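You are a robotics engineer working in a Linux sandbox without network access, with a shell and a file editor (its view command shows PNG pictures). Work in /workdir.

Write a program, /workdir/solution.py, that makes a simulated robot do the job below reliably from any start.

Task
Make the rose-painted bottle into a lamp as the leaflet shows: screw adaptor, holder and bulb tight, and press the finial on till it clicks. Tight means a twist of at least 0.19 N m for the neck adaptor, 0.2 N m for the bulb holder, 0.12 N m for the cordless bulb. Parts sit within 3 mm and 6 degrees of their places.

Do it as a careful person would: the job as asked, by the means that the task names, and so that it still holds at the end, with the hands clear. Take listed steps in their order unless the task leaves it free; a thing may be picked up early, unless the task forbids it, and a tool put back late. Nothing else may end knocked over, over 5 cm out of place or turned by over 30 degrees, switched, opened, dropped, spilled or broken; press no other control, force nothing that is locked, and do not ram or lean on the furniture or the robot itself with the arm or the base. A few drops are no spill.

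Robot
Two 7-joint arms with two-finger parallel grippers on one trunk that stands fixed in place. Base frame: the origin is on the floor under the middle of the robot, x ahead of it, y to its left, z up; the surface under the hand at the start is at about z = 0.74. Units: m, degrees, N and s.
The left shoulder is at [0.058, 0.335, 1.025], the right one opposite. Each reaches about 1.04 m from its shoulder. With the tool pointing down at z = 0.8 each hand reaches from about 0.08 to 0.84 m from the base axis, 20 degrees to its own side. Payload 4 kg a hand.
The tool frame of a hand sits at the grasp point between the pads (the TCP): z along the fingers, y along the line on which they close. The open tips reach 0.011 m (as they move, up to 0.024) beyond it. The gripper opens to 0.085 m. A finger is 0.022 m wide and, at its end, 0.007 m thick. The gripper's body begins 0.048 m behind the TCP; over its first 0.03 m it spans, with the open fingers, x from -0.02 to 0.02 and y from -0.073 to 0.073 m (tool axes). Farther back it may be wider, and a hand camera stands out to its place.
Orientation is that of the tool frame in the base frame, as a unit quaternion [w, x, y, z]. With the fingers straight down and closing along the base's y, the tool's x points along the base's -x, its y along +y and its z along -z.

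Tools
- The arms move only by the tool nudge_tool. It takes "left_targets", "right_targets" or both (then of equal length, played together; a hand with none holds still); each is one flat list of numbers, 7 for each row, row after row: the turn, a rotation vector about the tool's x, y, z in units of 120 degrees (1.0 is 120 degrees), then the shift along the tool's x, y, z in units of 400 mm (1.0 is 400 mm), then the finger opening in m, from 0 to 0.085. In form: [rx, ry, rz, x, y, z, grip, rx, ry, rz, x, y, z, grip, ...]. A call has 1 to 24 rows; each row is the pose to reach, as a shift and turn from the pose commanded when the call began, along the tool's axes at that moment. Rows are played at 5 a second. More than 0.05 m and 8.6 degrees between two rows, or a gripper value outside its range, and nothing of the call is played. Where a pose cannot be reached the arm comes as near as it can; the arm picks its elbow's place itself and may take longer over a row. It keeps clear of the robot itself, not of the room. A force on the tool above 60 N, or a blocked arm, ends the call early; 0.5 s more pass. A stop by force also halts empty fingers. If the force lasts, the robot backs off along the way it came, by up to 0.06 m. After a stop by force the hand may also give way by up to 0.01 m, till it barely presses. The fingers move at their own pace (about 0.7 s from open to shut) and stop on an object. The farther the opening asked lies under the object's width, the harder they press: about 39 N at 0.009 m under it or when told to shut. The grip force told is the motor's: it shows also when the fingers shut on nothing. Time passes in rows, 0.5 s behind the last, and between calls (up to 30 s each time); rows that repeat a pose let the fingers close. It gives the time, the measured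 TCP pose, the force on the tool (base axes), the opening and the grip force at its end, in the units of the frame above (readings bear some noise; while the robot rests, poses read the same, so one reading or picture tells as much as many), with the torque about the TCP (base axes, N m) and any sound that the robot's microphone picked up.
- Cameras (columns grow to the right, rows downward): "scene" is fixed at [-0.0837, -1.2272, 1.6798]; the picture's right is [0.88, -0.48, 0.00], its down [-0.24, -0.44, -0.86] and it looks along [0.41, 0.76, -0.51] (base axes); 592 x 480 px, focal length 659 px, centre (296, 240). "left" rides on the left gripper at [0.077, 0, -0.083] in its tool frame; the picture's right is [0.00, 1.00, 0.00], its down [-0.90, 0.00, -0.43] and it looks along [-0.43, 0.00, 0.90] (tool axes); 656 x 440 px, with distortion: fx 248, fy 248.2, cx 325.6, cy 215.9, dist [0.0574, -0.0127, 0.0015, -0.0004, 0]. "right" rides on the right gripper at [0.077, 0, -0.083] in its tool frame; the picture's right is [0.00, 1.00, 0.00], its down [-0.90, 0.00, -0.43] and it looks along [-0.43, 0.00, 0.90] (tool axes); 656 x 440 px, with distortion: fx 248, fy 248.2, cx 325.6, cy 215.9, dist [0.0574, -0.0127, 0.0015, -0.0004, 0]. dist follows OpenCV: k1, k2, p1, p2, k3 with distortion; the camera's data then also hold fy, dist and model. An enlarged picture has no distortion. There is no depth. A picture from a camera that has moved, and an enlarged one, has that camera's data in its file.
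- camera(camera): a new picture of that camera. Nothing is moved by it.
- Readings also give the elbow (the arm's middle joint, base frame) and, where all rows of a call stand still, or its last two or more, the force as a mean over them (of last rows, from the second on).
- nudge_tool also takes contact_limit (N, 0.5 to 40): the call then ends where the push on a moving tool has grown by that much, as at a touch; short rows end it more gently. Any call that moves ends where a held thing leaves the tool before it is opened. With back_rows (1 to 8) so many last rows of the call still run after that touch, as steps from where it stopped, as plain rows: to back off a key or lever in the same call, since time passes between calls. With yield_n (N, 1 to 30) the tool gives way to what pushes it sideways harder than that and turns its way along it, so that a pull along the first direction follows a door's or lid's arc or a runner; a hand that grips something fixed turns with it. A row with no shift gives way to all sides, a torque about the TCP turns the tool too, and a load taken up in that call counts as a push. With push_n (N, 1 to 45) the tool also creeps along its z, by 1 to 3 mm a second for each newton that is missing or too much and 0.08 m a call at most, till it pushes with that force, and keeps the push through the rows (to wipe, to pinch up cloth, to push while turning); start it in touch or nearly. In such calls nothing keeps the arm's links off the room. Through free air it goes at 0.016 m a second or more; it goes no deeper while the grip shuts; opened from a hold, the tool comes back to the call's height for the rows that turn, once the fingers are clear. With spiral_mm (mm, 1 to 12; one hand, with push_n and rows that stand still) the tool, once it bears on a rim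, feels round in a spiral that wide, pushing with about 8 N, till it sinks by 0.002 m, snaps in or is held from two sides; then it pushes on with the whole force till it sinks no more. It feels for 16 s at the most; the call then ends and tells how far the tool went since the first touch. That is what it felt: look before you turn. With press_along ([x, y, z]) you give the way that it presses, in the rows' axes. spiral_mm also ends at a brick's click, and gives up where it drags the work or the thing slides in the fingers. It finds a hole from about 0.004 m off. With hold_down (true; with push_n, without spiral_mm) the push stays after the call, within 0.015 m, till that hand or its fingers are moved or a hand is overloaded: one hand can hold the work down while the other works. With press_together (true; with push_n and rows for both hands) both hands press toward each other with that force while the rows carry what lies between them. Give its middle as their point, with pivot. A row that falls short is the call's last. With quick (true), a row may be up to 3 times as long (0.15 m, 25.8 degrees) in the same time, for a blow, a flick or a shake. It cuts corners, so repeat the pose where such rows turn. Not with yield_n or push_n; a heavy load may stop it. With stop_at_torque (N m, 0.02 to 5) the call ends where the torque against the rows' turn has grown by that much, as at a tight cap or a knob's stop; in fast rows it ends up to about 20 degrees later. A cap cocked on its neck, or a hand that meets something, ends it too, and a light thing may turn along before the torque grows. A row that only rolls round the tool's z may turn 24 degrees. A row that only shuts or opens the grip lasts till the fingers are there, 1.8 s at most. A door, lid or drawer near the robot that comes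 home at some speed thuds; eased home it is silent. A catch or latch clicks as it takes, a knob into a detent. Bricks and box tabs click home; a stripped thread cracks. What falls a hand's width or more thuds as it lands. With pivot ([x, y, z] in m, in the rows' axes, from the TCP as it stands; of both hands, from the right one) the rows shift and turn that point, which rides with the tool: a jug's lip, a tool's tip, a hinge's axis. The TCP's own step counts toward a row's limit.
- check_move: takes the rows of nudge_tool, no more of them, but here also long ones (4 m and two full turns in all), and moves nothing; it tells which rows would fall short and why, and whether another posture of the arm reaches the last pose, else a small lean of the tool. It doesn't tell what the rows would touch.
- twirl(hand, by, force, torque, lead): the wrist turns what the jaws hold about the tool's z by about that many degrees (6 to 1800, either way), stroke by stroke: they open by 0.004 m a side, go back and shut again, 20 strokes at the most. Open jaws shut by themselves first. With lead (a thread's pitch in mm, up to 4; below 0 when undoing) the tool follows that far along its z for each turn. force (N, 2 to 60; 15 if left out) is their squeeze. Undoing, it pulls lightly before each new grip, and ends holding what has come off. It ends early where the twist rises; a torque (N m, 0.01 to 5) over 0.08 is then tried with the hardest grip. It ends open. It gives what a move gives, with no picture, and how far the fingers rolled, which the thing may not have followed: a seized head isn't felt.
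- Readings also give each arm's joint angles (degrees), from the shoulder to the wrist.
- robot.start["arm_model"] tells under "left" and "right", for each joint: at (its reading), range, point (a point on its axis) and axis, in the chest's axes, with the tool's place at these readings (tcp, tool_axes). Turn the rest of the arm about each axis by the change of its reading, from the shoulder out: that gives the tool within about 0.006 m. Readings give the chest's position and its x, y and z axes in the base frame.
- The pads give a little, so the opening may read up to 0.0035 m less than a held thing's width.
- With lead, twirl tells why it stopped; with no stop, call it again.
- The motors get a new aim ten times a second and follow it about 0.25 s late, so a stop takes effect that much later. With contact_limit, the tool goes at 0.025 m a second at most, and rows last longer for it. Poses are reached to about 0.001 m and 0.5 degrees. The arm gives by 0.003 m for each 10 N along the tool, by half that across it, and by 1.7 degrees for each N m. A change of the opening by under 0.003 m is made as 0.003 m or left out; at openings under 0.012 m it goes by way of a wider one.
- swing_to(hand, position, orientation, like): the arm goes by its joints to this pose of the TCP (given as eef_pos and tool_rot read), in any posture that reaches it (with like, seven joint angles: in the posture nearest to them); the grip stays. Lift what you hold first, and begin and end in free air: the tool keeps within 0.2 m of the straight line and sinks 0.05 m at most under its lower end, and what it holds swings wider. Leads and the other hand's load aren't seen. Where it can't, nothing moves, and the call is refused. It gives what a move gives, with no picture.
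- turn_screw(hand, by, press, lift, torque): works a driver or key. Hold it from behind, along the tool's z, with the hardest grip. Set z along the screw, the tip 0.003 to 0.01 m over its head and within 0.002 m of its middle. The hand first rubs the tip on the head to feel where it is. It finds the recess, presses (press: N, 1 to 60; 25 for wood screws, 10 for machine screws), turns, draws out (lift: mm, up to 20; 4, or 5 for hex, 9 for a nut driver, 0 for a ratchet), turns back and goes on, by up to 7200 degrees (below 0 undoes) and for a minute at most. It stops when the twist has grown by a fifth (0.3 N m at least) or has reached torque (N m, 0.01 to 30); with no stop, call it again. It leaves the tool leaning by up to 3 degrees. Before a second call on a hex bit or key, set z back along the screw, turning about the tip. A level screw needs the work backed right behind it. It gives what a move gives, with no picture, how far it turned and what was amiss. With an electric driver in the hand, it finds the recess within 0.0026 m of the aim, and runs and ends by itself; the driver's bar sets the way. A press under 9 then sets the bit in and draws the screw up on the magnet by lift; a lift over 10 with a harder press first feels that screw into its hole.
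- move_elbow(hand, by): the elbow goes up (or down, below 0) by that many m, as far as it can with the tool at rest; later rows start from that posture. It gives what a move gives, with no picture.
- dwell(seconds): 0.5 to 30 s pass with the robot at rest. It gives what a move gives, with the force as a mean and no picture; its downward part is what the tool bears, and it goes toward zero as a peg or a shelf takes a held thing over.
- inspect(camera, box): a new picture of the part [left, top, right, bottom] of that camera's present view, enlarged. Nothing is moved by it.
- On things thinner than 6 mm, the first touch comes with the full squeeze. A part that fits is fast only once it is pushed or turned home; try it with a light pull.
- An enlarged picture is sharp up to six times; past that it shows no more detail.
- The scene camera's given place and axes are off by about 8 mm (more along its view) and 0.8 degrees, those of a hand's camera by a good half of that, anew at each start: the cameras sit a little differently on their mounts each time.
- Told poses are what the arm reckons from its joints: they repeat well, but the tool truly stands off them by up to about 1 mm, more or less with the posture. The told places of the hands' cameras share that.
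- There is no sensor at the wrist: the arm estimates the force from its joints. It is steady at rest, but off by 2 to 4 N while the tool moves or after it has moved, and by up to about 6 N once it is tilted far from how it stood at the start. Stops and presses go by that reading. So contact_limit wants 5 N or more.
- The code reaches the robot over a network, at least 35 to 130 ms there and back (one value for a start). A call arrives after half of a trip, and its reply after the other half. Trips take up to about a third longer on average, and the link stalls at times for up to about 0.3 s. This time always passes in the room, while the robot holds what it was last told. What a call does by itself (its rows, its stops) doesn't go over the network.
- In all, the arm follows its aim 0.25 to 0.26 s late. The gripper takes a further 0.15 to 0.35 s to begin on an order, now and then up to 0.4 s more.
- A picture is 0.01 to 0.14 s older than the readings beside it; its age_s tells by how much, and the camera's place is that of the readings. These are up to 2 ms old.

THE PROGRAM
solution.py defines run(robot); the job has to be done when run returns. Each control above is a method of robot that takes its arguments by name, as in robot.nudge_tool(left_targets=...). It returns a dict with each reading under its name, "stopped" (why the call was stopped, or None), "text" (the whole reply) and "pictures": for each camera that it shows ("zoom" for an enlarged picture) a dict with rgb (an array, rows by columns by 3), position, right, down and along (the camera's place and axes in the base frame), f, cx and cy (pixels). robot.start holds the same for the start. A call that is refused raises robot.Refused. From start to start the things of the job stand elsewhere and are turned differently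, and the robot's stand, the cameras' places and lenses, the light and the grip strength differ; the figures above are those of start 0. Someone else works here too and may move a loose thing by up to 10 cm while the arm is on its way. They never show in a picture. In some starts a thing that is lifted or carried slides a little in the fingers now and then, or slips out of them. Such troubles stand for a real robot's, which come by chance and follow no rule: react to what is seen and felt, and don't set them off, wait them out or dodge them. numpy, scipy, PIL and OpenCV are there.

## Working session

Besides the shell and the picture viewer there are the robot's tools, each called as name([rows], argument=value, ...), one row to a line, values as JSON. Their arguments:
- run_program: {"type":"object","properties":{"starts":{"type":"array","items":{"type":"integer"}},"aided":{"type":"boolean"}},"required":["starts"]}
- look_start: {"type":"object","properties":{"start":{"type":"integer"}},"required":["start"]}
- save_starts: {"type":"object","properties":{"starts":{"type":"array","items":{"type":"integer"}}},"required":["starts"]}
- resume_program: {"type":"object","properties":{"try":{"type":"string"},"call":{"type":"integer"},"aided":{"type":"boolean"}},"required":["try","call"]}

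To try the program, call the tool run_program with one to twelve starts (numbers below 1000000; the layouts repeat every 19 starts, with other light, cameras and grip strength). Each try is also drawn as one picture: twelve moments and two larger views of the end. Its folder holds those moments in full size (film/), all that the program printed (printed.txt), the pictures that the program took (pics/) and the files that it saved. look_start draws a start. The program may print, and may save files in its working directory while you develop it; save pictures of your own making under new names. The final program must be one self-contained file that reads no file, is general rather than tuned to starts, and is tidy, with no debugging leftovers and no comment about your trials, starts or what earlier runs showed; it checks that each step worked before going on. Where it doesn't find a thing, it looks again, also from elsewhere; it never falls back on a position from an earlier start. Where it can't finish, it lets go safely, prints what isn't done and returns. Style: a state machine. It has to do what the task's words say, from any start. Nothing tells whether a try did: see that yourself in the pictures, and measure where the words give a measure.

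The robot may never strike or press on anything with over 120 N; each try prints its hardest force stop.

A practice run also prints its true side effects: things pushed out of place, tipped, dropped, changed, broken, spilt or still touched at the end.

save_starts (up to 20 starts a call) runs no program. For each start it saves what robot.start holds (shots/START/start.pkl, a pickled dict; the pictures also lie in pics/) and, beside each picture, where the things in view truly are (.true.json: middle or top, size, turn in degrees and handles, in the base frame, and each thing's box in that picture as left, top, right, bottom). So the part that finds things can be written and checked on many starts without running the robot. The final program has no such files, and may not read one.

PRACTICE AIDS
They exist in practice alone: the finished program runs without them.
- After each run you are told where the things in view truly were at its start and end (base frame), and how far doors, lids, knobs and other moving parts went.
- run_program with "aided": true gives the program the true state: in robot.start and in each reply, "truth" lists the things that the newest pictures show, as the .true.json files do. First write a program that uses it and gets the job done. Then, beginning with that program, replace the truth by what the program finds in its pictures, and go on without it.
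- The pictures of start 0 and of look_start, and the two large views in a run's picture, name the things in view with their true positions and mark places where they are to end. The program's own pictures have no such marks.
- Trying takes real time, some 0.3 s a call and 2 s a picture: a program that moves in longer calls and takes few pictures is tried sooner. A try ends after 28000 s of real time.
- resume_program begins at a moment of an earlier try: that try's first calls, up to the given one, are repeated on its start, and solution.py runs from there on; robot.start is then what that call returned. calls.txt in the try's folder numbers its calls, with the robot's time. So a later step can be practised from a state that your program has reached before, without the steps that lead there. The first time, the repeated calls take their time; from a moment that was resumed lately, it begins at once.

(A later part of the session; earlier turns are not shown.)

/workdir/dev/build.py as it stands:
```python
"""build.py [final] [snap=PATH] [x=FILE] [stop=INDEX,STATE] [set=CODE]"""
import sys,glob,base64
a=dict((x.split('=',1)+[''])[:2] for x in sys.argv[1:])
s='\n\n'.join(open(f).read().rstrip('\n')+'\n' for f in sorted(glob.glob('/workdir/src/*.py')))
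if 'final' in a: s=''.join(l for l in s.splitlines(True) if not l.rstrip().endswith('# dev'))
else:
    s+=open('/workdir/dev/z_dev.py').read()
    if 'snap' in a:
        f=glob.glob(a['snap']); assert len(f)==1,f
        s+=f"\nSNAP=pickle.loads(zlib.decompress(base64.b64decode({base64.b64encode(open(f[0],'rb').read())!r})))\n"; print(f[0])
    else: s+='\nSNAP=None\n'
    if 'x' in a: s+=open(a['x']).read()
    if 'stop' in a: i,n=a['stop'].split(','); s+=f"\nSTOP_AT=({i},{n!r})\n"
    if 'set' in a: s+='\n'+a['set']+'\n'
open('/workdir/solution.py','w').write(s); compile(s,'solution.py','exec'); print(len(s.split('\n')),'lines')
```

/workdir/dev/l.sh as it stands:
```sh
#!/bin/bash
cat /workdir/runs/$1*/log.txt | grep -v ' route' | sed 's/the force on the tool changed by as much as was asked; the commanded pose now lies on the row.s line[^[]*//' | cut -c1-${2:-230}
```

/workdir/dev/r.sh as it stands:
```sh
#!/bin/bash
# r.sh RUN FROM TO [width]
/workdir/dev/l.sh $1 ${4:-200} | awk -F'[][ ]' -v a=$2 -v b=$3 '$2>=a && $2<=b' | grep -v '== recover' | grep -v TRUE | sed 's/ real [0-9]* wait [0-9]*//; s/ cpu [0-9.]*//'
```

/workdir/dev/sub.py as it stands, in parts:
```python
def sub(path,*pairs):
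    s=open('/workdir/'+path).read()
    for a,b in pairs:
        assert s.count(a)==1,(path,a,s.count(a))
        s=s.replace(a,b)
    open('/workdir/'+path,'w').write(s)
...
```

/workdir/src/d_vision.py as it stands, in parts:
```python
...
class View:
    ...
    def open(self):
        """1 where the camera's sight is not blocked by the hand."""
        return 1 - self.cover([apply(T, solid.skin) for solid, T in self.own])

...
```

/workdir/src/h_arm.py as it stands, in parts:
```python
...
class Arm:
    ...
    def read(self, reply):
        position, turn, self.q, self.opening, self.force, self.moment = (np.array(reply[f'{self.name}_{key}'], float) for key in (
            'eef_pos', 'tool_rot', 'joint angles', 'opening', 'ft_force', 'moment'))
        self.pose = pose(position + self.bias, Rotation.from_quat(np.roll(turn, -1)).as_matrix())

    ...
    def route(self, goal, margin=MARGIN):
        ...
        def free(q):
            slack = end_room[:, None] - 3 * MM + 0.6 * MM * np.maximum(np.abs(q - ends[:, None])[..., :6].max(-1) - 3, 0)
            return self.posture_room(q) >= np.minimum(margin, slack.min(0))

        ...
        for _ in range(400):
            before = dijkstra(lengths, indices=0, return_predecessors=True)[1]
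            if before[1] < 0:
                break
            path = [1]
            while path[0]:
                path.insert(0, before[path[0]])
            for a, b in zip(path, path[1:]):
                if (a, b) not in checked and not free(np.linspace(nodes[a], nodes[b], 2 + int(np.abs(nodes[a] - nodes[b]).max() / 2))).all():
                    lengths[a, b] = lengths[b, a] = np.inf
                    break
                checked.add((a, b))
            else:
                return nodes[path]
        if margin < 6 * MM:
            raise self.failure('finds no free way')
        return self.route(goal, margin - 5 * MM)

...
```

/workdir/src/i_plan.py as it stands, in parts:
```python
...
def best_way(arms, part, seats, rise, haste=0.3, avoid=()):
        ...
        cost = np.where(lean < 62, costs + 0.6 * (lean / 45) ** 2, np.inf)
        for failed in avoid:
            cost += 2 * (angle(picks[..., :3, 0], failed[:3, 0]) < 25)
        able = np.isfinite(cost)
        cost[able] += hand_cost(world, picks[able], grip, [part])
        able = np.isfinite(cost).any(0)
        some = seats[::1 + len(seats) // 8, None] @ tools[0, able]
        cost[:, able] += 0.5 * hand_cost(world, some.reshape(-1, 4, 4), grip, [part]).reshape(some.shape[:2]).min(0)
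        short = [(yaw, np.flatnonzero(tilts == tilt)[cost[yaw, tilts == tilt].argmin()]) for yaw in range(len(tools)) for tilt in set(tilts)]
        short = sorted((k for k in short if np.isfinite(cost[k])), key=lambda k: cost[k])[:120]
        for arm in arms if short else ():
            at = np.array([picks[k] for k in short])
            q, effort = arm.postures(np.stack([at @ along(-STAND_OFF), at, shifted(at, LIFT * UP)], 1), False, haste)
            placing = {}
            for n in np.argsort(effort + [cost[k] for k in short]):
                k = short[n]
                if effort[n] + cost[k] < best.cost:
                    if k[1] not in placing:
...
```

run_program(starts=[100,101,102,103,104,105,106,107,108,109])

```text
start 100: the program ran to its end; ended at 1483 s after 832 calls; force stops 0; side effects: none; picture: runs/046_start100/film.png
truly, at the start (base frame, m): lamp foot middle [0.331, 0.035, 0.763], turned -41.0 degrees; lamp bottle middle [0.535, 0.202, 0.824], turned -81.0 degrees; brass dish middle [0.575, -0.075, 0.752], turned 87.0 degrees; wooden bead middle [0.373, 0.292, 0.755], turned 5.0 degrees; wooden bead middle [0.559, -0.194, 0.755], turned -70.0 degrees; wooden bead middle [0.323, 0.369, 0.755], turned 116.0 degrees; shade base middle [0.421, 0.206, 0.758], turned 75.0 degrees; shade panel middle [0.362, -0.27, 0.796], turned -91.0 degrees; shade panel middle [0.398, -0.27, 0.796], turned -91.0 degrees; shade panel middle [0.434, -0.271, 0.796], turned -91.0 degrees; shade panel middle [0.47, -0.272, 0.796], turned -91.0 degrees; shade roof middle [0.458, 0.344, 0.769], turned -91.0 degrees; neck adaptor middle [0.511, -0.151, 0.762], turned -86.0 degrees; bulb holder middle [0.475, -0.05, 0.766], turned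 -29.0 degrees; cordless bulb middle [0.526, -0.314, 0.76], turned -124.0 degrees; finial middle [0.483, 0.085, 0.759], turned -93.0 degrees
truly, at the end (base frame, m): lamp foot middle [0.33, 0.035, 0.763], turned -41.0 degrees; lamp bottle middle [0.33, 0.034, 0.836], turned -107.0 degrees; brass dish middle [0.33, 0.034, 0.92], turned 9.0 degrees; wooden bead middle [0.33, 0.034, 0.957], turned 6.0 degrees; wooden bead middle [0.33, 0.035, 0.944], turned -26.0 degrees; wooden bead middle [0.33, 0.034, 0.931], turned 67.0 degrees; shade base middle [0.331, 0.034, 0.972], turned 41.0 degrees; shade panel middle [0.358, 0.057, 1.011], turned -49.0 degrees; shade panel middle [0.306, 0.061, 1.011], turned -139.0 degrees; shade panel middle [0.303, 0.009, 1.011], turned -49.0 degrees; shade roof middle [0.331, 0.033, 1.069], turned -138.0 degrees; neck adaptor middle [0.33, 0.034, 0.938], turned -5.0 degrees; bulb holder middle [0.33, 0.034, 0.984], turned -56.0 degrees; finial middle [0.331, 0.033, 1.094], turned 81.0 degrees; tea towel middle [0.366, -0.481, 0.759], its own corners [[0.367, -0.431, 0.741], [0.445, -0.577, 0.742], [0.41, -0.56, 0.772], [0.261, -0.374, 0.741]], 24% lying open
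[193 350s] step 4: the grasp missed
[202 359s] step 4: the black bead is not where it was
[831 1483s] END index 14 real 2634 wait 2517 pics 148

start 101: the program ran to its end; ended at 1455 s after 817 calls; force stops 0; side effects: none; picture: runs/046_start101/film.png
truly, at the start (base frame, m): lamp foot middle [0.385, 0.045, 0.763], turned -90.0 degrees; lamp bottle middle [0.52, 0.057, 0.824], turned -40.0 degrees; brass dish middle [0.466, -0.18, 0.753], turned 120.0 degrees; wooden bead middle [0.223, 0.17, 0.749], turned -67.0 degrees; wooden bead middle [0.387, -0.133, 0.755], turned -173.0 degrees; wooden bead middle [0.448, 0.375, 0.755], turned -161.0 degrees; shade base middle [0.26, 0.081, 0.758], turned -78.0 degrees; shade panel middle [0.331, -0.265, 0.796], turned -90.0 degrees; shade panel middle [0.367, -0.265, 0.796], turned -90.0 degrees; shade panel middle [0.403, -0.265, 0.796], turned -90.0 degrees; shade panel middle [0.439, -0.265, 0.796], turned -90.0 degrees; shade roof middle [0.38, 0.283, 0.769], turned 150.0 degrees; neck adaptor middle [0.542, -0.063, 0.758], turned 44.0 degrees; bulb holder middle [0.27, -0.213, 0.766], turned -55.0 degrees; cordless bulb middle [0.31, -0.117, 0.762], turned 58.0 degrees; finial middle [0.397, 0.175, 0.759], turned 72.0 degrees
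truly, at the end (base frame, m): lamp foot middle [0.385, 0.046, 0.763], turned -90.0 degrees; lamp bottle middle [0.384, 0.046, 0.836], turned -50.0 degrees; brass dish middle [0.384, 0.046, 0.92], turned 99.0 degrees; wooden bead middle [0.384, 0.046, 0.931], turned -156.0 degrees; shade base middle [0.385, 0.046, 0.972], turned -121.0 degrees; shade panel middle [0.404, 0.079, 1.011], turned -31.0 degrees; shade panel middle [0.352, 0.066, 1.011], turned -121.0 degrees; shade panel middle [0.365, 0.014, 1.011], turned -31.0 degrees; shade roof middle [0.385, 0.046, 1.069], turned 149.0 degrees; neck adaptor middle [0.384, 0.046, 0.938], turned 102.0 degrees; finial middle [0.385, 0.046, 1.094], turned 80.0 degrees; tea towel middle [0.316, -0.481, 0.759], its own corners [[0.317, -0.431, 0.741], [0.395, -0.577, 0.742], [0.36, -0.56, 0.772], [0.211, -0.374, 0.741]], 24% lying open; pink t-shirt middle [0.589, -0.481, 0.772], its own corners (two of the hem, then the upper outer ends) [[0.502, -0.488, 0.742], [0.574, -0.476, 0.741], [0.634, -0.579, 0.741], [0.53, -0.405, 0.741]], the middle of its top edge [0.676, -0.504, 0.742], 21% lying open
[336 532s] step 7: it slid in the hand
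[587 1143s] step 11: it slid in the hand
[601 1162s] step 11: it slid in the hand
[815 1455s] END index 14 real 2535 wait 2415 pics 146

start 102: the program ran to its end; ended at 1438 s after 812 calls; force stops 0; side effects: none; picture: runs/046_start102/film.png
truly, at the start (base frame, m): lamp foot middle [0.384, 0.044, 0.763], turned -90.0 degrees; lamp bottle middle [0.52, 0.076, 0.824], turned -46.0 degrees; brass dish middle [0.532, -0.187, 0.753], turned -52.0 degrees; wooden bead middle [0.286, 0.118, 0.755], turned -42.0 degrees; wooden bead middle [0.396, -0.083, 0.755], turned 139.0 degrees; wooden bead middle [0.28, 0.187, 0.755], turned -170.0 degrees; shade base middle [0.245, 0.342, 0.758], turned 59.0 degrees; shade panel middle [0.332, -0.267, 0.796], turned -90.0 degrees; shade panel middle [0.368, -0.266, 0.796], turned -90.0 degrees; shade panel middle [0.404, -0.266, 0.796], turned -90.0 degrees; shade panel middle [0.44, -0.266, 0.796], turned -90.0 degrees; shade roof middle [0.412, 0.349, 0.769], turned -90.0 degrees; neck adaptor middle [0.549, -0.267, 0.752], turned -6.0 degrees; bulb holder middle [0.28, -0.26, 0.766], turned 62.0 degrees; cordless bulb middle [0.44, -0.133, 0.762], turned 46.0 degrees; finial middle [0.437, 0.271, 0.759], turned -133.0 degrees
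truly, at the end (base frame, m): lamp foot middle [0.384, 0.044, 0.763], turned -90.0 degrees; lamp bottle middle [0.384, 0.044, 0.836], turned -36.0 degrees; brass dish middle [0.384, 0.044, 0.92], turned 14.0 degrees; wooden bead middle [0.383, 0.045, 0.944], turned 168.0 degrees; wooden bead middle [0.383, 0.044, 0.931], turned 141.0 degrees; shade base middle [0.383, 0.044, 0.972], turned 56.0 degrees; shade panel middle [0.404, 0.075, 1.011], turned -34.0 degrees; shade panel middle [0.353, 0.064, 1.011], turned -124.0 degrees; shade panel middle [0.363, 0.014, 1.011], turned -34.0 degrees; shade panel middle [0.414, 0.023, 1.011], turned -124.0 degrees; shade roof middle [0.383, 0.044, 1.069], turned -123.0 degrees; neck adaptor middle [0.384, 0.044, 0.938], turned 75.0 degrees; cordless bulb middle [0.384, 0.044, 1.014], turned 46.0 degrees; finial middle [0.383, 0.044, 1.094], turned 56.0 degrees; tea towel middle [0.316, -0.481, 0.759], its own corners [[0.317, -0.432, 0.741], [0.395, -0.577, 0.742], [0.359, -0.56, 0.772], [0.211, -0.374, 0.741]], 24% lying open; pink t-shirt middle [0.589, -0.481, 0.772], its own corners (two of the hem, then the upper outer ends) [[0.501, -0.489, 0.742], [0.574, -0.476, 0.741], [0.634, -0.579, 0.741], [0.53, -0.405, 0.741]], the middle of its top edge [0.676, -0.504, 0.742], 21% lying open
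[92 136s] step 2: it slid in the hand
[104 148s] step 2: it slid in the hand
[811 1438s] END index 14 real 2503 wait 2390 pics 144

start 103: the program ran to its end; ended at 1461 s after 793 calls; force stops 0; side effects: none; picture: runs/046_start103/film.png
truly, at the start (base frame, m): lamp foot middle [0.591, -0.026, 0.763], turned -107.0 degrees; lamp bottle middle [0.757, 0.045, 0.824], turned -49.0 degrees; brass dish middle [0.796, -0.166, 0.75], turned 20.0 degrees; wooden bead middle [0.551, 0.274, 0.755], turned -66.0 degrees; wooden bead middle [0.753, -0.255, 0.755], turned 178.0 degrees; wooden bead middle [0.55, 0.22, 0.755], turned -104.0 degrees; shade base middle [0.616, 0.146, 0.758], turned 2.0 degrees; shade panel middle [0.581, -0.315, 0.796], turned -90.0 degrees; shade panel middle [0.617, -0.315, 0.796], turned -90.0 degrees; shade panel middle [0.653, -0.315, 0.796], turned -90.0 degrees; shade panel middle [0.689, -0.315, 0.796], turned -90.0 degrees; shade roof middle [0.665, 0.3, 0.769], turned -90.0 degrees; neck adaptor middle [0.54, -0.182, 0.762], turned -97.0 degrees; bulb holder middle [0.599, -0.163, 0.766], turned 116.0 degrees; cordless bulb middle [0.731, -0.379, 0.753], turned -173.0 degrees; finial middle [0.467, 0.065, 0.75], turned 157.0 degrees
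truly, at the end (base frame, m): lamp foot middle [0.591, -0.026, 0.763], turned -107.0 degrees; lamp bottle middle [0.59, -0.026, 0.836], turned -76.0 degrees; brass dish middle [0.59, -0.026, 0.92], turned 36.0 degrees; wooden bead middle [0.591, -0.026, 0.931], turned -158.0 degrees; wooden bead middle [0.591, -0.026, 0.944], turned -156.0 degrees; wooden bead middle [0.591, -0.026, 0.957], turned -145.0 degrees; shade base middle [0.59, -0.027, 0.972], turned -17.0 degrees; shade panel middle [0.626, -0.038, 1.011], turned -107.0 degrees; shade panel middle [0.6, 0.008, 1.011], turned 163.0 degrees; shade panel middle [0.554, -0.016, 1.011], turned 73.0 degrees; shade panel middle [0.579, -0.062, 1.011], turned 163.0 degrees; shade roof middle [0.591, -0.026, 1.069], turned -107.0 degrees; neck adaptor middle [0.59, -0.026, 0.938], turned 117.0 degrees; bulb holder middle [0.59, -0.026, 0.984], turned 67.0 degrees; finial middle [0.591, -0.026, 1.094], turned 118.0 degrees
[792 1461s] END index 14 real 2500 wait 2406 pics 139

start 104: the program ran to its end; ended at 1704 s after 914 calls; force stops 0; side effects: none; picture: runs/046_start104/film.png
truly, at the start (base frame, m): lamp foot middle [0.63, 0.034, 0.763], turned 77.0 degrees; lamp bottle middle [0.79, 0.258, 0.769], turned -89.0 degrees; brass dish middle [0.65, -0.223, 0.753], turned 68.0 degrees; wooden bead middle [0.593, 0.133, 0.755], turned -40.0 degrees; wooden bead middle [0.391, -0.243, 0.755], turned 140.0 degrees; wooden bead middle [0.412, 0.063, 0.755], turned -40.0 degrees; shade base middle [0.432, 0.384, 0.758], turned -83.0 degrees; shade panel middle [0.481, -0.265, 0.796], turned -90.0 degrees; shade panel middle [0.517, -0.265, 0.796], turned -90.0 degrees; shade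 panel middle [0.553, -0.265, 0.796], turned -90.0 degrees; shade panel middle [0.589, -0.265, 0.796], turned -90.0 degrees; shade roof middle [0.565, 0.35, 0.769], turned -90.0 degrees; neck adaptor middle [0.436, -0.067, 0.762], turned 73.0 degrees; bulb holder middle [0.459, -0.19, 0.766], turned -95.0 degrees; cordless bulb middle [0.502, -0.105, 0.762], turned 112.0 degrees; finial middle [0.444, 0.203, 0.759], turned 33.0 degrees
truly, at the end (base frame, m): lamp foot middle [0.631, 0.033, 0.763], turned 77.0 degrees; lamp bottle middle [0.631, 0.032, 0.836], turned -164.0 degrees; brass dish middle [0.631, 0.032, 0.92], turned 101.0 degrees; wooden bead middle [0.631, 0.032, 0.957], turned -9.0 degrees; wooden bead middle [0.632, 0.032, 0.944], turned -155.0 degrees; wooden bead middle [0.632, 0.032, 0.931], turned -26.0 degrees; shade base middle [0.631, 0.032, 0.972], turned 73.0 degrees; shade panel middle [0.595, 0.043, 1.011], turned -107.0 degrees; shade panel middle [0.619, -0.004, 1.011], turned 163.0 degrees; shade panel middle [0.665, 0.021, 1.011], turned 73.0 degrees; shade panel middle [0.642, 0.068, 1.011], turned 163.0 degrees; shade roof middle [0.632, 0.031, 1.069], turned -107.0 degrees; neck adaptor middle [0.631, 0.032, 0.938], turned -179.0 degrees; bulb holder middle [0.631, 0.032, 0.984], turned -89.0 degrees; cordless bulb middle [0.631, 0.032, 1.014], turned 164.0 degrees; finial middle [0.632, 0.031, 1.094], turned 155.0 degrees
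[73 113s] step 1: it does not go home
[100 148s] step 1: it does not enter
[441 710s] step 8: it slid in the hand
[824 1571s] step 15: it slid in the hand
[910 1704s] END index 14 real 2967 wait 2821 pics 157

start 105: the program ran to its end; ended at 1382 s after 776 calls; force stops 0; side effects: none; picture: runs/046_start105/film.png
truly, at the start (base frame, m): lamp foot middle [0.458, 0.015, 0.763], turned -4.0 degrees; lamp bottle middle [0.598, 0.08, 0.824], turned 4.0 degrees; brass dish middle [0.572, -0.194, 0.753], turned -80.0 degrees; wooden bead middle [0.484, 0.142, 0.755], turned 119.0 degrees; wooden bead middle [0.34, -0.231, 0.755], turned -55.0 degrees; wooden bead middle [0.315, 0.164, 0.747], turned 3.0 degrees; shade base middle [0.473, 0.235, 0.758], turned -90.0 degrees; shade panel middle [0.431, -0.265, 0.796], turned -90.0 degrees; shade panel middle [0.467, -0.265, 0.796], turned -90.0 degrees; shade panel middle [0.503, -0.265, 0.796], turned -90.0 degrees; shade panel middle [0.539, -0.265, 0.796], turned -90.0 degrees; shade roof middle [0.515, 0.35, 0.769], turned -90.0 degrees; neck adaptor middle [0.628, -0.082, 0.756], turned -66.0 degrees; bulb holder middle [0.546, -0.12, 0.766], turned -135.0 degrees; cordless bulb middle [0.393, -0.175, 0.762], turned 135.0 degrees; finial middle [0.416, 0.382, 0.759], turned 15.0 degrees
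truly, at the end (base frame, m): lamp foot middle [0.459, 0.015, 0.763], turned -4.0 degrees; lamp bottle middle [0.459, 0.014, 0.836], turned 16.0 degrees; brass dish middle [0.459, 0.013, 0.92], turned -44.0 degrees; wooden bead middle [0.459, 0.013, 0.957], turned 79.0 degrees; wooden bead middle [0.459, 0.013, 0.931], turned 4.0 degrees; shade base middle [0.459, 0.014, 0.972], turned -140.0 degrees; shade panel middle [0.482, -0.014, 1.011], turned -140.0 degrees; shade panel middle [0.436, 0.041, 1.011], turned -140.0 degrees; shade panel middle [0.432, -0.01, 1.011], turned -50.0 degrees; shade roof middle [0.459, 0.014, 1.069], turned -50.0 degrees; neck adaptor middle [0.459, 0.014, 0.938], turned -106.0 degrees; bulb holder middle [0.459, 0.014, 0.984], turned -138.0 degrees; cordless bulb middle [0.459, 0.014, 1.014], turned 66.0 degrees; finial middle [0.459, 0.014, 1.094], turned 118.0 degrees; tea towel middle [0.416, -0.481, 0.759], its own corners [[0.417, -0.432, 0.741], [0.495, -0.577, 0.742], [0.459, -0.56, 0.772], [0.311, -0.374, 0.741]], 24% lying open
[562 1090s] step 11: it slid in the hand
[776 1382s] END index 14 real 2591 wait 2495 pics 138

start 106: the program ran to its end; ended at 1485 s after 813 calls; force stops 0; side effects: none; picture: runs/046_start106/film.png
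truly, at the start (base frame, m): lamp foot middle [0.487, 0.094, 0.763], turned 116.0 degrees; lamp bottle middle [0.517, 0.284, 0.824], turned -81.0 degrees; brass dish middle [0.438, -0.021, 0.753], turned 34.0 degrees; wooden bead middle [0.349, 0.266, 0.755], turned -164.0 degrees; wooden bead middle [0.486, -0.145, 0.755], turned 114.0 degrees; wooden bead middle [0.27, 0.131, 0.747], turned -21.0 degrees; shade base middle [0.423, 0.285, 0.758], turned -90.0 degrees; shade panel middle [0.381, -0.215, 0.796], turned -90.0 degrees; shade panel middle [0.417, -0.215, 0.796], turned -90.0 degrees; shade panel middle [0.453, -0.215, 0.796], turned -90.0 degrees; shade panel middle [0.489, -0.215, 0.796], turned -90.0 degrees; shade roof middle [0.435, 0.414, 0.769], turned -141.0 degrees; neck adaptor middle [0.55, -0.214, 0.762], turned -6.0 degrees; bulb holder middle [0.536, -0.047, 0.766], turned -142.0 degrees; cordless bulb middle [0.375, -0.039, 0.762], turned 7.0 degrees; finial middle [0.368, 0.139, 0.759], turned -39.0 degrees
truly, at the end (base frame, m): lamp foot middle [0.488, 0.094, 0.763], turned 116.0 degrees; lamp bottle middle [0.489, 0.094, 0.836], turned -88.0 degrees; brass dish middle [0.489, 0.094, 0.92], turned -31.0 degrees; wooden bead middle [0.489, 0.094, 0.931], turned -84.0 degrees; shade base middle [0.488, 0.093, 0.972], turned -63.0 degrees; shade panel middle [0.521, 0.11, 1.011], turned -63.0 degrees; shade panel middle [0.471, 0.127, 1.011], turned -153.0 degrees; shade panel middle [0.455, 0.077, 1.011], turned -63.0 degrees; shade panel middle [0.504, 0.062, 1.011], turned -153.0 degrees; shade roof middle [0.488, 0.094, 1.069], turned -153.0 degrees; neck adaptor middle [0.489, 0.094, 0.938], turned -70.0 degrees; bulb holder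 middle [0.489, 0.094, 0.984], turned 177.0 degrees; finial middle [0.488, 0.094, 1.094], turned 110.0 degrees; tea towel middle [0.366, -0.431, 0.759], its own corners [[0.367, -0.382, 0.741], [0.445, -0.527, 0.742], [0.409, -0.51, 0.772], [0.261, -0.324, 0.741]], 24% lying open
[188 358s] step 4: the black bead is not where it was
[307 522s] step 6: it slid in the hand
[478 897s] step 9: it slid in the hand
[811 1484s] END index 14 real 2498 wait 2394 pics 148

start 107: the program ran to its end; ended at 1486 s after 863 calls; force stops 0; side effects: none; picture: runs/046_start107/film.png
truly, at the start (base frame, m): lamp foot middle [0.468, -0.128, 0.763], turned -73.0 degrees; lamp bottle middle [0.558, 0.116, 0.824], turned -85.0 degrees; brass dish middle [0.534, -0.246, 0.753], turned 130.0 degrees; wooden bead middle [0.334, -0.079, 0.755], turned 111.0 degrees; wooden bead middle [0.546, -0.314, 0.755], turned 137.0 degrees; wooden bead middle [0.366, 0.237, 0.755], turned 52.0 degrees; shade base middle [0.375, 0.084, 0.758], turned 1.0 degrees; shade panel middle [0.381, -0.415, 0.796], turned -90.0 degrees; shade panel middle [0.417, -0.415, 0.796], turned -90.0 degrees; shade panel middle [0.453, -0.415, 0.796], turned -90.0 degrees; shade panel middle [0.489, -0.415, 0.796], turned -90.0 degrees; shade roof middle [0.465, 0.2, 0.769], turned -90.0 degrees; neck adaptor middle [0.593, -0.362, 0.756], turned 47.0 degrees; bulb holder middle [0.488, -0.338, 0.766], turned -21.0 degrees; cordless bulb middle [0.303, -0.192, 0.762], turned -34.0 degrees; finial middle [0.305, 0.159, 0.759], turned 1.0 degrees
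truly, at the end (base frame, m): lamp foot middle [0.468, -0.128, 0.763], turned -72.0 degrees; lamp bottle middle [0.468, -0.128, 0.836], turned -60.0 degrees; brass dish middle [0.468, -0.129, 0.92], turned 112.0 degrees; wooden bead middle [0.469, -0.128, 0.931], turned 98.0 degrees; wooden bead middle [0.469, -0.128, 0.944], turned 127.0 degrees; wooden bead middle [0.468, -0.129, 0.957], turned 77.0 degrees; shade base middle [0.468, -0.129, 0.972], turned -2.0 degrees; shade panel middle [0.506, -0.13, 1.011], turned -92.0 degrees; shade panel middle [0.47, -0.092, 1.011], turned -2.0 degrees; shade panel middle [0.431, -0.128, 1.011], turned -92.0 degrees; shade panel middle [0.467, -0.166, 1.011], turned -2.0 degrees; shade roof middle [0.469, -0.128, 1.069], turned -92.0 degrees; neck adaptor middle [0.468, -0.128, 0.938], turned -40.0 degrees; bulb holder middle [0.468, -0.128, 0.984], turned -56.0 degrees; cordless bulb middle [0.468, -0.128, 1.014], turned -124.0 degrees; finial middle [0.469, -0.128, 1.094], turned -67.0 degrees
[331 529s] step 7: it slid in the hand
[615 1158s] step 12: it slipped out of the hand
[664 1220s] step 12: it does not go home
[680 1239s] step 12: it slid in the hand
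[863 1486s] END index 14 real 2581 wait 2471 pics 154

start 108: the program ran to its end; ended at 1402 s after 792 calls; force stops 0; side effects: none; picture: runs/046_start108/film.png
truly, at the start (base frame, m): lamp foot middle [0.545, 0.048, 0.763], turned 36.0 degrees; lamp bottle middle [0.686, 0.068, 0.824], turned -13.0 degrees; brass dish middle [0.446, -0.224, 0.753], turned 106.0 degrees; wooden bead middle [0.428, 0.197, 0.751], turned 73.0 degrees; wooden bead middle [0.635, -0.175, 0.755], turned -135.0 degrees; wooden bead middle [0.476, 0.258, 0.755], turned -147.0 degrees; shade base middle [0.6, 0.22, 0.758], turned -172.0 degrees; shade panel middle [0.531, -0.265, 0.796], turned -90.0 degrees; shade panel middle [0.567, -0.265, 0.796], turned -90.0 degrees; shade panel middle [0.603, -0.265, 0.796], turned -90.0 degrees; shade panel middle [0.639, -0.265, 0.796], turned -90.0 degrees; shade roof middle [0.557, 0.384, 0.769], turned 76.0 degrees; neck adaptor middle [0.612, -0.395, 0.753], turned -177.0 degrees; bulb holder middle [0.628, -0.068, 0.766], turned -159.0 degrees; cordless bulb middle [0.69, -0.229, 0.762], turned -145.0 degrees; finial middle [0.463, 0.336, 0.759], turned -24.0 degrees
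truly, at the end (base frame, m): lamp foot middle [0.544, 0.048, 0.763], turned 36.0 degrees; lamp bottle middle [0.544, 0.048, 0.836], turned -29.0 degrees; brass dish middle [0.544, 0.049, 0.92], turned 32.0 degrees; wooden bead middle [0.543, 0.048, 0.957], turned -24.0 degrees; wooden bead middle [0.544, 0.048, 0.944], turned -138.0 degrees; wooden bead middle [0.544, 0.049, 0.931], turned -84.0 degrees; shade base middle [0.543, 0.048, 0.972], turned -167.0 degrees; shade panel middle [0.579, 0.055, 1.011], turned -77.0 degrees; shade panel middle [0.535, 0.084, 1.011], turned -167.0 degrees; shade panel middle [0.508, 0.039, 1.011], turned 103.0 degrees; shade panel middle [0.551, 0.012, 1.011], turned -167.0 degrees; shade roof middle [0.544, 0.047, 1.069], turned 12.0 degrees; neck adaptor middle [0.544, 0.048, 0.938], turned -153.0 degrees; bulb holder middle [0.544, 0.048, 0.984], turned -165.0 degrees; cordless bulb middle [0.544, 0.048, 1.014], turned -110.0 degrees; finial middle [0.544, 0.047, 1.094], turned -159.0 degrees
[627 1178s] step 13: it slid in the hand
[791 1402s] END index 14 real 2410 wait 2315 pics 142

start 109: the program ran to its end; ended at 1436 s after 826 calls; force stops 0; side effects: none; picture: runs/046_start109/film.png
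truly, at the start (base frame, m): lamp foot middle [0.336, -0.052, 0.763], turned 104.0 degrees; lamp bottle middle [0.569, 0.179, 0.824], turned 93.0 degrees; brass dish middle [0.51, -0.25, 0.753], turned -70.0 degrees; wooden bead middle [0.543, -0.046, 0.755], turned 60.0 degrees; wooden bead middle [0.393, -0.288, 0.755], turned 165.0 degrees; wooden bead middle [0.467, 0.03, 0.755], turned -164.0 degrees; shade base middle [0.305, 0.289, 0.758], turned -15.0 degrees; shade panel middle [0.381, -0.365, 0.796], turned -90.0 degrees; shade panel middle [0.417, -0.365, 0.796], turned -90.0 degrees; shade panel middle [0.453, -0.365, 0.796], turned -90.0 degrees; shade panel middle [0.489, -0.365, 0.796], turned -90.0 degrees; shade roof middle [0.42, 0.277, 0.769], turned -80.0 degrees; neck adaptor middle [0.564, -0.357, 0.762], turned 13.0 degrees; bulb holder middle [0.456, -0.166, 0.766], turned -99.0 degrees; cordless bulb middle [0.314, -0.329, 0.762], turned 178.0 degrees; finial middle [0.35, 0.155, 0.759], turned 29.0 degrees
truly, at the end (base frame, m): lamp foot middle [0.336, -0.052, 0.763], turned 104.0 degrees; lamp bottle middle [0.337, -0.052, 0.836], turned 79.0 degrees; brass dish middle [0.337, -0.052, 0.92], turned 8.0 degrees; wooden bead middle [0.337, -0.052, 0.931], turned 114.0 degrees; wooden bead middle [0.337, -0.052, 0.944], turned 126.0 degrees; wooden bead middle [0.338, -0.052, 0.957], turned -95.0 degrees; shade base middle [0.337, -0.052, 0.972], turned -77.0 degrees; shade panel middle [0.33, -0.016, 1.011], turned 13.0 degrees; shade panel middle [0.301, -0.06, 1.011], turned -77.0 degrees; shade panel middle [0.346, -0.087, 1.011], turned 13.0 degrees; shade roof middle [0.337, -0.053, 1.069], turned -77.0 degrees; neck adaptor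 middle [0.337, -0.052, 0.938], turned -31.0 degrees; bulb holder middle [0.337, -0.052, 0.984], turned -130.0 degrees; cordless bulb middle [0.337, -0.052, 1.014], turned 81.0 degrees; finial middle [0.337, -0.053, 1.094], turned 40.0 degrees; tea towel middle [0.366, -0.581, 0.759], its own corners [[0.367, -0.531, 0.741], [0.445, -0.677, 0.742], [0.41, -0.66, 0.772], [0.261, -0.474, 0.741]], 24% lying open
[44 82s] step 1: it slipped out of the hand
[95 143s] step 2: the neck adaptor is not where it was
[595 1144s] step 11: it slid in the hand
[608 1157s] step 11: it slid in the hand
[825 1436s] END index 14 real 2613 wait 2496 pics 152
```

```bash
cd /workdir
cp -r src /tmp/src_046; for d in runs/046*; do echo $d $(grep -o 'VmHWM:[0-9]*' $d/log.txt | tail -1) snap=$(grep -ci "snap'" $d/log.txt) crack=$(grep -ci crack $d/log.txt) thud=$(grep -ci thud $d/log.txt) low=$(grep -c LOWMARGIN $d/log.txt) ref=$(grep -c REFUSED $d/log.txt) $(grep 'PRINT press' $d/log.txt | tail -1 | cut -d' ' -f4-5) $(grep 'roof off' $d/log.txt | tail -1| cut -d' ' -f4-); done; grep twirl runs/046_start100/log.txt | cut -c1-330; dev/r.sh 046_start104 30 135 200
```

```text
runs/046_start100 VmHWM:327 snap=1 crack=0 thud=0 low=0 ref=1 press 20 roof off [-0.12 -0.19 0. ] 0.32
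runs/046_start101 VmHWM:328 snap=1 crack=0 thud=0 low=0 ref=2 press 12 roof off [-0.2 -0.01 0. ] 0.09
runs/046_start102 VmHWM:321 snap=1 crack=0 thud=0 low=0 ref=1 press 20 roof off [-0.26 -0.1 0. ] 0.74
runs/046_start103 VmHWM:321 snap=1 crack=0 thud=0 low=0 ref=1 press 28 roof off [0.24 1.25 0. ] 0.14
runs/046_start104 VmHWM:319 snap=1 crack=0 thud=0 low=5 ref=4 press 28 roof off [ 0.6 -0.33 0. ] -0.27
runs/046_start105 VmHWM:323 snap=1 crack=0 thud=0 low=0 ref=0 press 28 roof off [-0.48 0.87 0. ] -0.24
runs/046_start106 VmHWM:312 snap=1 crack=0 thud=0 low=0 ref=2 press 12 roof off [-0.34 0.55 0. ] -0.06
runs/046_start107 VmHWM:320 snap=1 crack=0 thud=0 low=0 ref=0 press 28 roof off [0.51 0.72 0. ] -0.24
runs/046_start108 VmHWM:320 snap=1 crack=0 thud=0 low=0 ref=1 press 20 roof off [ 0.41 -0.29 0. ] -0.19
runs/046_start109 VmHWM:319 snap=1 crack=0 thud=0 low=0 ref=1 press 20 roof off [ 0.11 -0.92 0. ] 0.3
[132 258s] twirl left STOP the twist at the wrist rose to the torque asked for ['fingers rolled: 714.0', 'strokes: 7'] [0.3315, 0.0348, 0.9329] F [-1.6, -1.0, 1.5] M [0.2, -0.42, 0.29] o 0.05
[133 270s] twirl left STOP the twist at the wrist rose to the torque asked for ['fingers rolled: 1.0', 'strokes: 2'] [0.3317, 0.0348, 0.9334] F [-1.4, -0.8, -1.1] M [0.2, -0.42, 0.11] o 0.05
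[425 717s] twirl left   ['fingers rolled: 810.0', 'strokes: 6'] [0.3324, 0.0341, 1.0122] F [0.6, 0.3, -0.8] M [-0.07, 0.01, 0.26] o 0.04
[426 786s] twirl left STOP the twist at the wrist rose to the torque asked for ['fingers rolled: 641.0', 'strokes: 6'] [0.3317, 0.0346, 1.0121] F [-0.9, -1.2, 0.1] M [0.09, -0.33, 0.15] o 0.04
[427 799s] twirl left STOP the twist at the wrist rose to the torque asked for ['fingers rolled: 2.0', 'strokes: 2'] [0.3316, 0.0348, 1.0125] F [-0.2, -1.4, 0.9] M [0.13, -0.12, 0.04] o 0.04
[501 976s] twirl right   ['fingers rolled: 880.0', 'strokes: 6'] [0.3296, 0.0349, 1.0409] F [0.3, 0.4, 0.4] M [0.08, 0.0, 0.06] o 0.05
[502 1014s] twirl right STOP the twist at the wrist rose to the torque asked for ['fingers rolled: 203.0', 'strokes: 4'] [0.329, 0.0354, 1.0401] F [0.8, 0.2, -0.6] M [0.12, 0.31, -0.12] o 0.05
[503 1027s] twirl right STOP the twist at the wrist rose to the torque asked for ['fingers rolled: 1.0', 'strokes: 2'] [0.3297, 0.0349, 1.0405] F [-1.2, 0.2, 0.1] M [0.09, -0.15, 0.03] o 0.05
[30 39s]  search bottle 0 score 0.27 (array([ 731.66, -420.71,  815.12]), np.float64(3.093862380904859))
[30 39s] parts [('bottle', [0.791, 0.257, 0.77]), ('neck adaptor', [0.437, -0.07, 0.758]), ('dish', [0.651, -0.227, 0.754]), ('black bead', [0.412, 0.062, 0.753]), ('white bead', [0.393, -0.247, 0.756
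[30 39s] == pick 0 bottle VmHWM:318 VmRSS:318
[30 39s]  way bottle left cost 2.72 lean 7.82 tilt 90.0 q [ -1.  75. -21.  20.  12.  85.  -6.]
[38 64s]  fit bottle 2 score 0.92 210 moved [-0.78  0.18 -0.28] tilt 89.81 yaw -87.43 spread 0.42 
[38 64s]  way bottle left cost 2.4 lean 15.0 tilt 90.0 q [ -5.  74. -21.  23.   5.  83.  -2.]
[43 72s] PRINT grasp 57.6 [-1.9  0.1  1.4]
[46 74s]  hold bottle 1 score 0.91 185 moved [-0.52 -0.02  0.5 ] turned [ 0.05 -1.06 -0.23] o 57.6 middle [12.48 -0.02  2.98]
[46 74s] == place 0 bottle VmHWM:319 VmRSS:319
[54 88s]  fit foot 2 score 0.0 0 moved [0. 0. 0.] tilt 0.0 yaw 0.0 spread 1000.0 
[60 98s]  fit foot 1 score 0.9 122 moved [1.87 1.25 1.63] tilt 0.13 yaw -0.08 spread 0.81 
[63 100s]  hold bottle 1 score 0.84 185 moved [-0.   -0.    0.35] turned [ 0.05 -1.02 -0.01] o 57.6 middle [12.48 -0.02  3.33]
[69 107s] PRINT entry 13.25 16.0 [ 1.3 -3.1  1.9]
[70 108s] nudge_tool left STOP stopped in row 3 (left hand): [] [0.6331, 0.0358, 0.8388] F [2.0, -4.1, 1.1] M [-0.54, -0.24, 0.58] o 0.06
[71 110s] nudge_tool left STOP stopped in row 3 (left hand): [] [0.6333, 0.0352, 0.8391] F [1.5, -4.2, 0.3] M [-0.65, -0.14, 0.47] o 0.06
[72 111s] nudge_tool left STOP stopped in row 6 (left hand): [] [0.6331, 0.0355, 0.8389] F [0.8, -3.6, 0.7] M [-0.61, -0.11, 0.5] o 0.06
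[73 113s] nudge_tool left STOP stopped in row 6 (left hand): [] [0.6332, 0.0357, 0.8389] F [0.7, -3.5, 0.4] M [-0.71, -0.12, 0.53] o 0.06
[73 113s] PRINT rest 13.33 0.0 [ 0.7 -3.5  0.4]
[73 113s] PRINT step 1: it does not go home
[74 114s] == place 0 bottle VmHWM:319 VmRSS:319
[82 125s]  fit foot 2 score 0.0 0 moved [0. 0. 0.] tilt 0.0 yaw 0.0 spread 1000.0 
[87 135s]  fit foot 1 score 0.89 123 moved [-0.05  0.26  1.23] tilt 0.13 yaw -0.09 spread 0.8 
[91 138s]  fit foot 1 score 0.9 124 moved [-0.18 -0.15  0.39] tilt 0.07 yaw -0.02 spread 0.77 
[93 140s]  hold bottle 2 score 0.73 283 moved [ 0.06 -0.06  0.41] turned [0.05 1.19 0.05] o 57.6 middle [12.54 -0.08  3.74]
[99 147s] PRINT entry 14.04 16.0 [ 0.2 -1.6  3.6]
[100 148s] PRINT step 1: it does not enter
[100 148s] == place 0 bottle VmHWM:319 VmRSS:319
[108 160s]  fit foot 2 score 0.0 0 moved [0. 0. 0.] tilt 0.0 yaw 0.0 spread 1000.0 
[113 170s]  fit foot 1 score 0.85 109 moved [-0.43 -0.07  0.98] tilt 0.05 yaw -0.45 spread 0.72 
[117 173s]  fit foot 1 score 0.87 108 moved [-0.2  -0.1   0.58] tilt 0.01 yaw -0.87 spread 0.7 
[119 174s]  hold bottle 2 score 0.71 280 moved [ 0.01 -0.   -0.13] turned [0.09 0.31 0.08] o 57.6 middle [12.55 -0.08  3.61]
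[125 182s] PRINT entry 12.41 16.0 [-0.3 -2.2  0.4]
[127 184s] PRINT rest -1.37 0.0 [-0.8 -2.7  3.3]
[129 188s] == check 0 bottle VmHWM:319 VmRSS:319
[131 189s]  fit bottle 1 score 0.83 89 moved [ 0.21 -0.23 -0.41] tilt 0.07 yaw -90.33 spread 0.95 
[131 189s] PRINT check 0.83 [ 0.24  0.29 -0.41] 0.07
[131 189s] == pick 1 neck adaptor VmHWM:319 VmRSS:319
[131 189s]  way neck adaptor right cost 1.68 lean 29.03 tilt 75.0 q [ 24.  59. -48.  85.  54.  87. -19.]
```

```bash
cd /workdir; python - <<'E'
exec(open('dev/sub.py').read())
sub('src/h_arm.py',("""                if (a, b) not in checked and not free(np.linspace(nodes[a], nodes[b], 2 + int(np.abs(nodes[a] - nodes[b]).max() / 2))).all():
""","""                count = 2 + int(np.abs(nodes[a] - nodes[b]).max() / 2)
                if (a, b) not in checked and not free(np.linspace(nodes[a], nodes[b], count)).all():
"""))
sub('src/i_plan.py',("""        short = [(yaw, np.flatnonzero(tilts == tilt)[cost[yaw, tilts == tilt].argmin()]) for yaw in range(len(tools)) for tilt in set(tilts)]
""","""        groups = [np.flatnonzero(tilts == tilt) for tilt in set(tilts)]
        short = [(yaw, group[cost[yaw, group].argmin()]) for yaw in range(len(tools)) for group in groups]
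"""))
E
dev/r.sh 046_start100 183 232 170 | grep -v '^$' | head -30; dev/r.sh 046_start107 612 700 170| head -40; python dev/build.py
```

```text
[188 344s]  fit black bead 2 score 0.83 296 moved [-0.12 -0.56  1.57] tilt 0.0 yaw -2.9 spread 0.38 
[188 344s]  way black bead left cost 0.69 lean 15.0 tilt 15.0 q [-49.  47. -60. 120.  42.  58. 131.]
[193 350s] PRINT grasp 0.0 [-0.1 -1.9 -1.5]
[193 350s] PRINT step 4: the grasp missed
[195 353s] == pick 3 black bead VmHWM:327 VmRSS:327
[195 353s]  way black bead left cost 0.67 lean 15.0 tilt 15.0 q [-42.  46. -60. 121.  47.  61. 149.]
[202 359s]  fit black bead 2 score 0.0 298 moved [ 0.68 -1.39  0.88] tilt 0.0 yaw -2.86 spread 1.45 
[202 359s] PRINT step 4: the black bead is not where it was
[202 359s] == find 3 black bead VmHWM:327 VmRSS:327
[211 369s]  search black bead 0 score 0.86 (array([309.93, 281.28, 752.66]), np.float64(6.0609812551863875))
[211 369s] == pick 3 black bead VmHWM:327 VmRSS:217
[211 369s]  way black bead right cost 0.63 lean 6.06 tilt 0.0 q [ 49.  63. -46.  62.  45.  65. -41.]
[220 388s]  fit black bead 2 score 0.82 286 moved [-0.7  -1.65  2.28] tilt 0.0 yaw 4.59 spread 0.4 
[220 388s]  way black bead right cost 0.29 lean 0.0 tilt 0.0 q [ 53.  67. -44.  50.  41.  76. -37.]
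[225 395s] PRINT grasp 26.9 [0.3 0.6 0.8]
[228 398s]  hold black bead 1 score 0.87 117 moved [-0.73  0.   -0.6 ] turned [-0.03 -0.35  0.  ] o 26.9 middle [-0.73  0.   17.89]
[228 398s] == place 3 black bead VmHWM:327 VmRSS:217
[614 1157s] PRINT grasp 2.6 [-0.9 -0.3  1.3]
[615 1158s] nudge_tool right STOP stopped in row 5 (right hand): the held thing left the tool; the commanded pose is now the measured one [] [0.4534, -0.4152, 0.891] F [-
[615 1158s] PRINT step 12: it slipped out of the hand
[617 1161s] == find 11 panel VmHWM:320 VmRSS:320
[626 1171s] == pick 11 panel VmHWM:320 VmRSS:216
[626 1171s]  way panel right cost 0.6 lean 30.1 tilt 30.0 q [-67.  49. -55.  97.  12.  61. 103.]
[633 1179s]  fit panel 2 score 0.93 189 moved [-0.76 -0.46 -0.58] tilt 0.0 yaw 0.04 spread 0.3 
[633 1179s]  way panel right cost 0.47 lean 30.0 tilt 30.0 q [-66.  50. -55.  97.  12.  62. 102.]
[638 1186s] PRINT grasp 2.6 [-1.3 -2.2 -0.2]
[641 1189s]  hold panel 1 score 0.94 76 moved [ 0.06 -0.08  0.17] turned [ 0.19 -0.26 -0.06] o 2.6 middle [-17.44  -0.08  42.84]
[641 1189s] == place 11 panel VmHWM:320 VmRSS:216
[647 1196s]  fit shade base 2 score 0.9 116 moved [-0.51 -0.08 -0.42] tilt 0.03 yaw -2.42 spread 0.4 
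[652 1206s]  fit shade base 1 score 0.79 39 moved [1.62 0.2  0.27] tilt 0.05 yaw -2.82 spread 1.18 
[654 1207s]  hold panel 2 score 0.81 191 moved [ 0.2  -0.05  0.21] turned [-0.1   0.61  0.07] o 2.6 middle [-17.24  -0.13  43.05]
[660 1214s] PRINT entry 9.55 14.1 [ 0.9 -1.8 -0.3]
[661 1216s] nudge_tool right STOP stopped in row 2 (right hand): [] [0.4325, -0.1331, 1.0622] F [-0.6, -3.7, 1.1] M [0.27, 0.04, 0.03] o 0.0
[662 1216s] nudge_tool right STOP stopped in row 1 (right hand): [] [0.4323, -0.1334, 1.0619] F [0.3, -2.0, 1.7] M [0.02, 0.11, 0.11] o 0.0
[663 1218s] nudge_tool right STOP stopped in row 5 (right hand): [] [0.4323, -0.1337, 1.0619] F [0.3, -2.2, 2.6] M [0.0, 0.08, 0.19] o 0.0
[664 1220s] nudge_tool right STOP stopped in row 4 (right hand): [] [0.4325, -0.1333, 1.0621] F [1.8, -1.0, 3.1] M [0.07, 0.18, 0.3] o 0.0
[664 1220s] PRINT rest 6.58 0.0 [ 1.8 -1.   3.1]
[664 1220s] PRINT step 12: it does not go home
[665 1221s] == place 11 panel VmHWM:320 VmRSS:216
[673 1230s]  fit shade base 2 score 0.79 114 moved [-0.16  0.05 -0.22] tilt 0.03 yaw -2.24 spread 0.45 
[678 1238s]  fit shade base 1 score 0.74 39 moved [1.2  0.24 0.02] tilt 0.06 yaw -2.66 spread 1.2 
[680 1239s]  hold panel 2 score 0.83 188 moved [-2.65  0.12  4.75] turned [ 0.13 -0.54 -0.16] o 2.6 middle [-19.89  -0.01  47.8 ]
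[680 1239s] PRINT step 12: it slid in the hand
[681 1241s] == place 11 panel VmHWM:320 VmRSS:216
[689 1251s]  fit shade base 2 score 0.83 126 moved [ 0.07  0.05 -0.51] tilt 0.05 yaw -2.23 spread 0.38 
[694 1258s]  fit shade base 1 score 0.78 40 moved [1.34 0.02 0.19] tilt 0.05 yaw -2.61 spread 1.17 
[696 1260s]  hold panel 2 score 0.76 188 moved [-0.08 -0.08  0.73] turned [0.01 0.27 0.22] o 2.6 middle [-19.97  -0.09  48.54]
2146 lines
```

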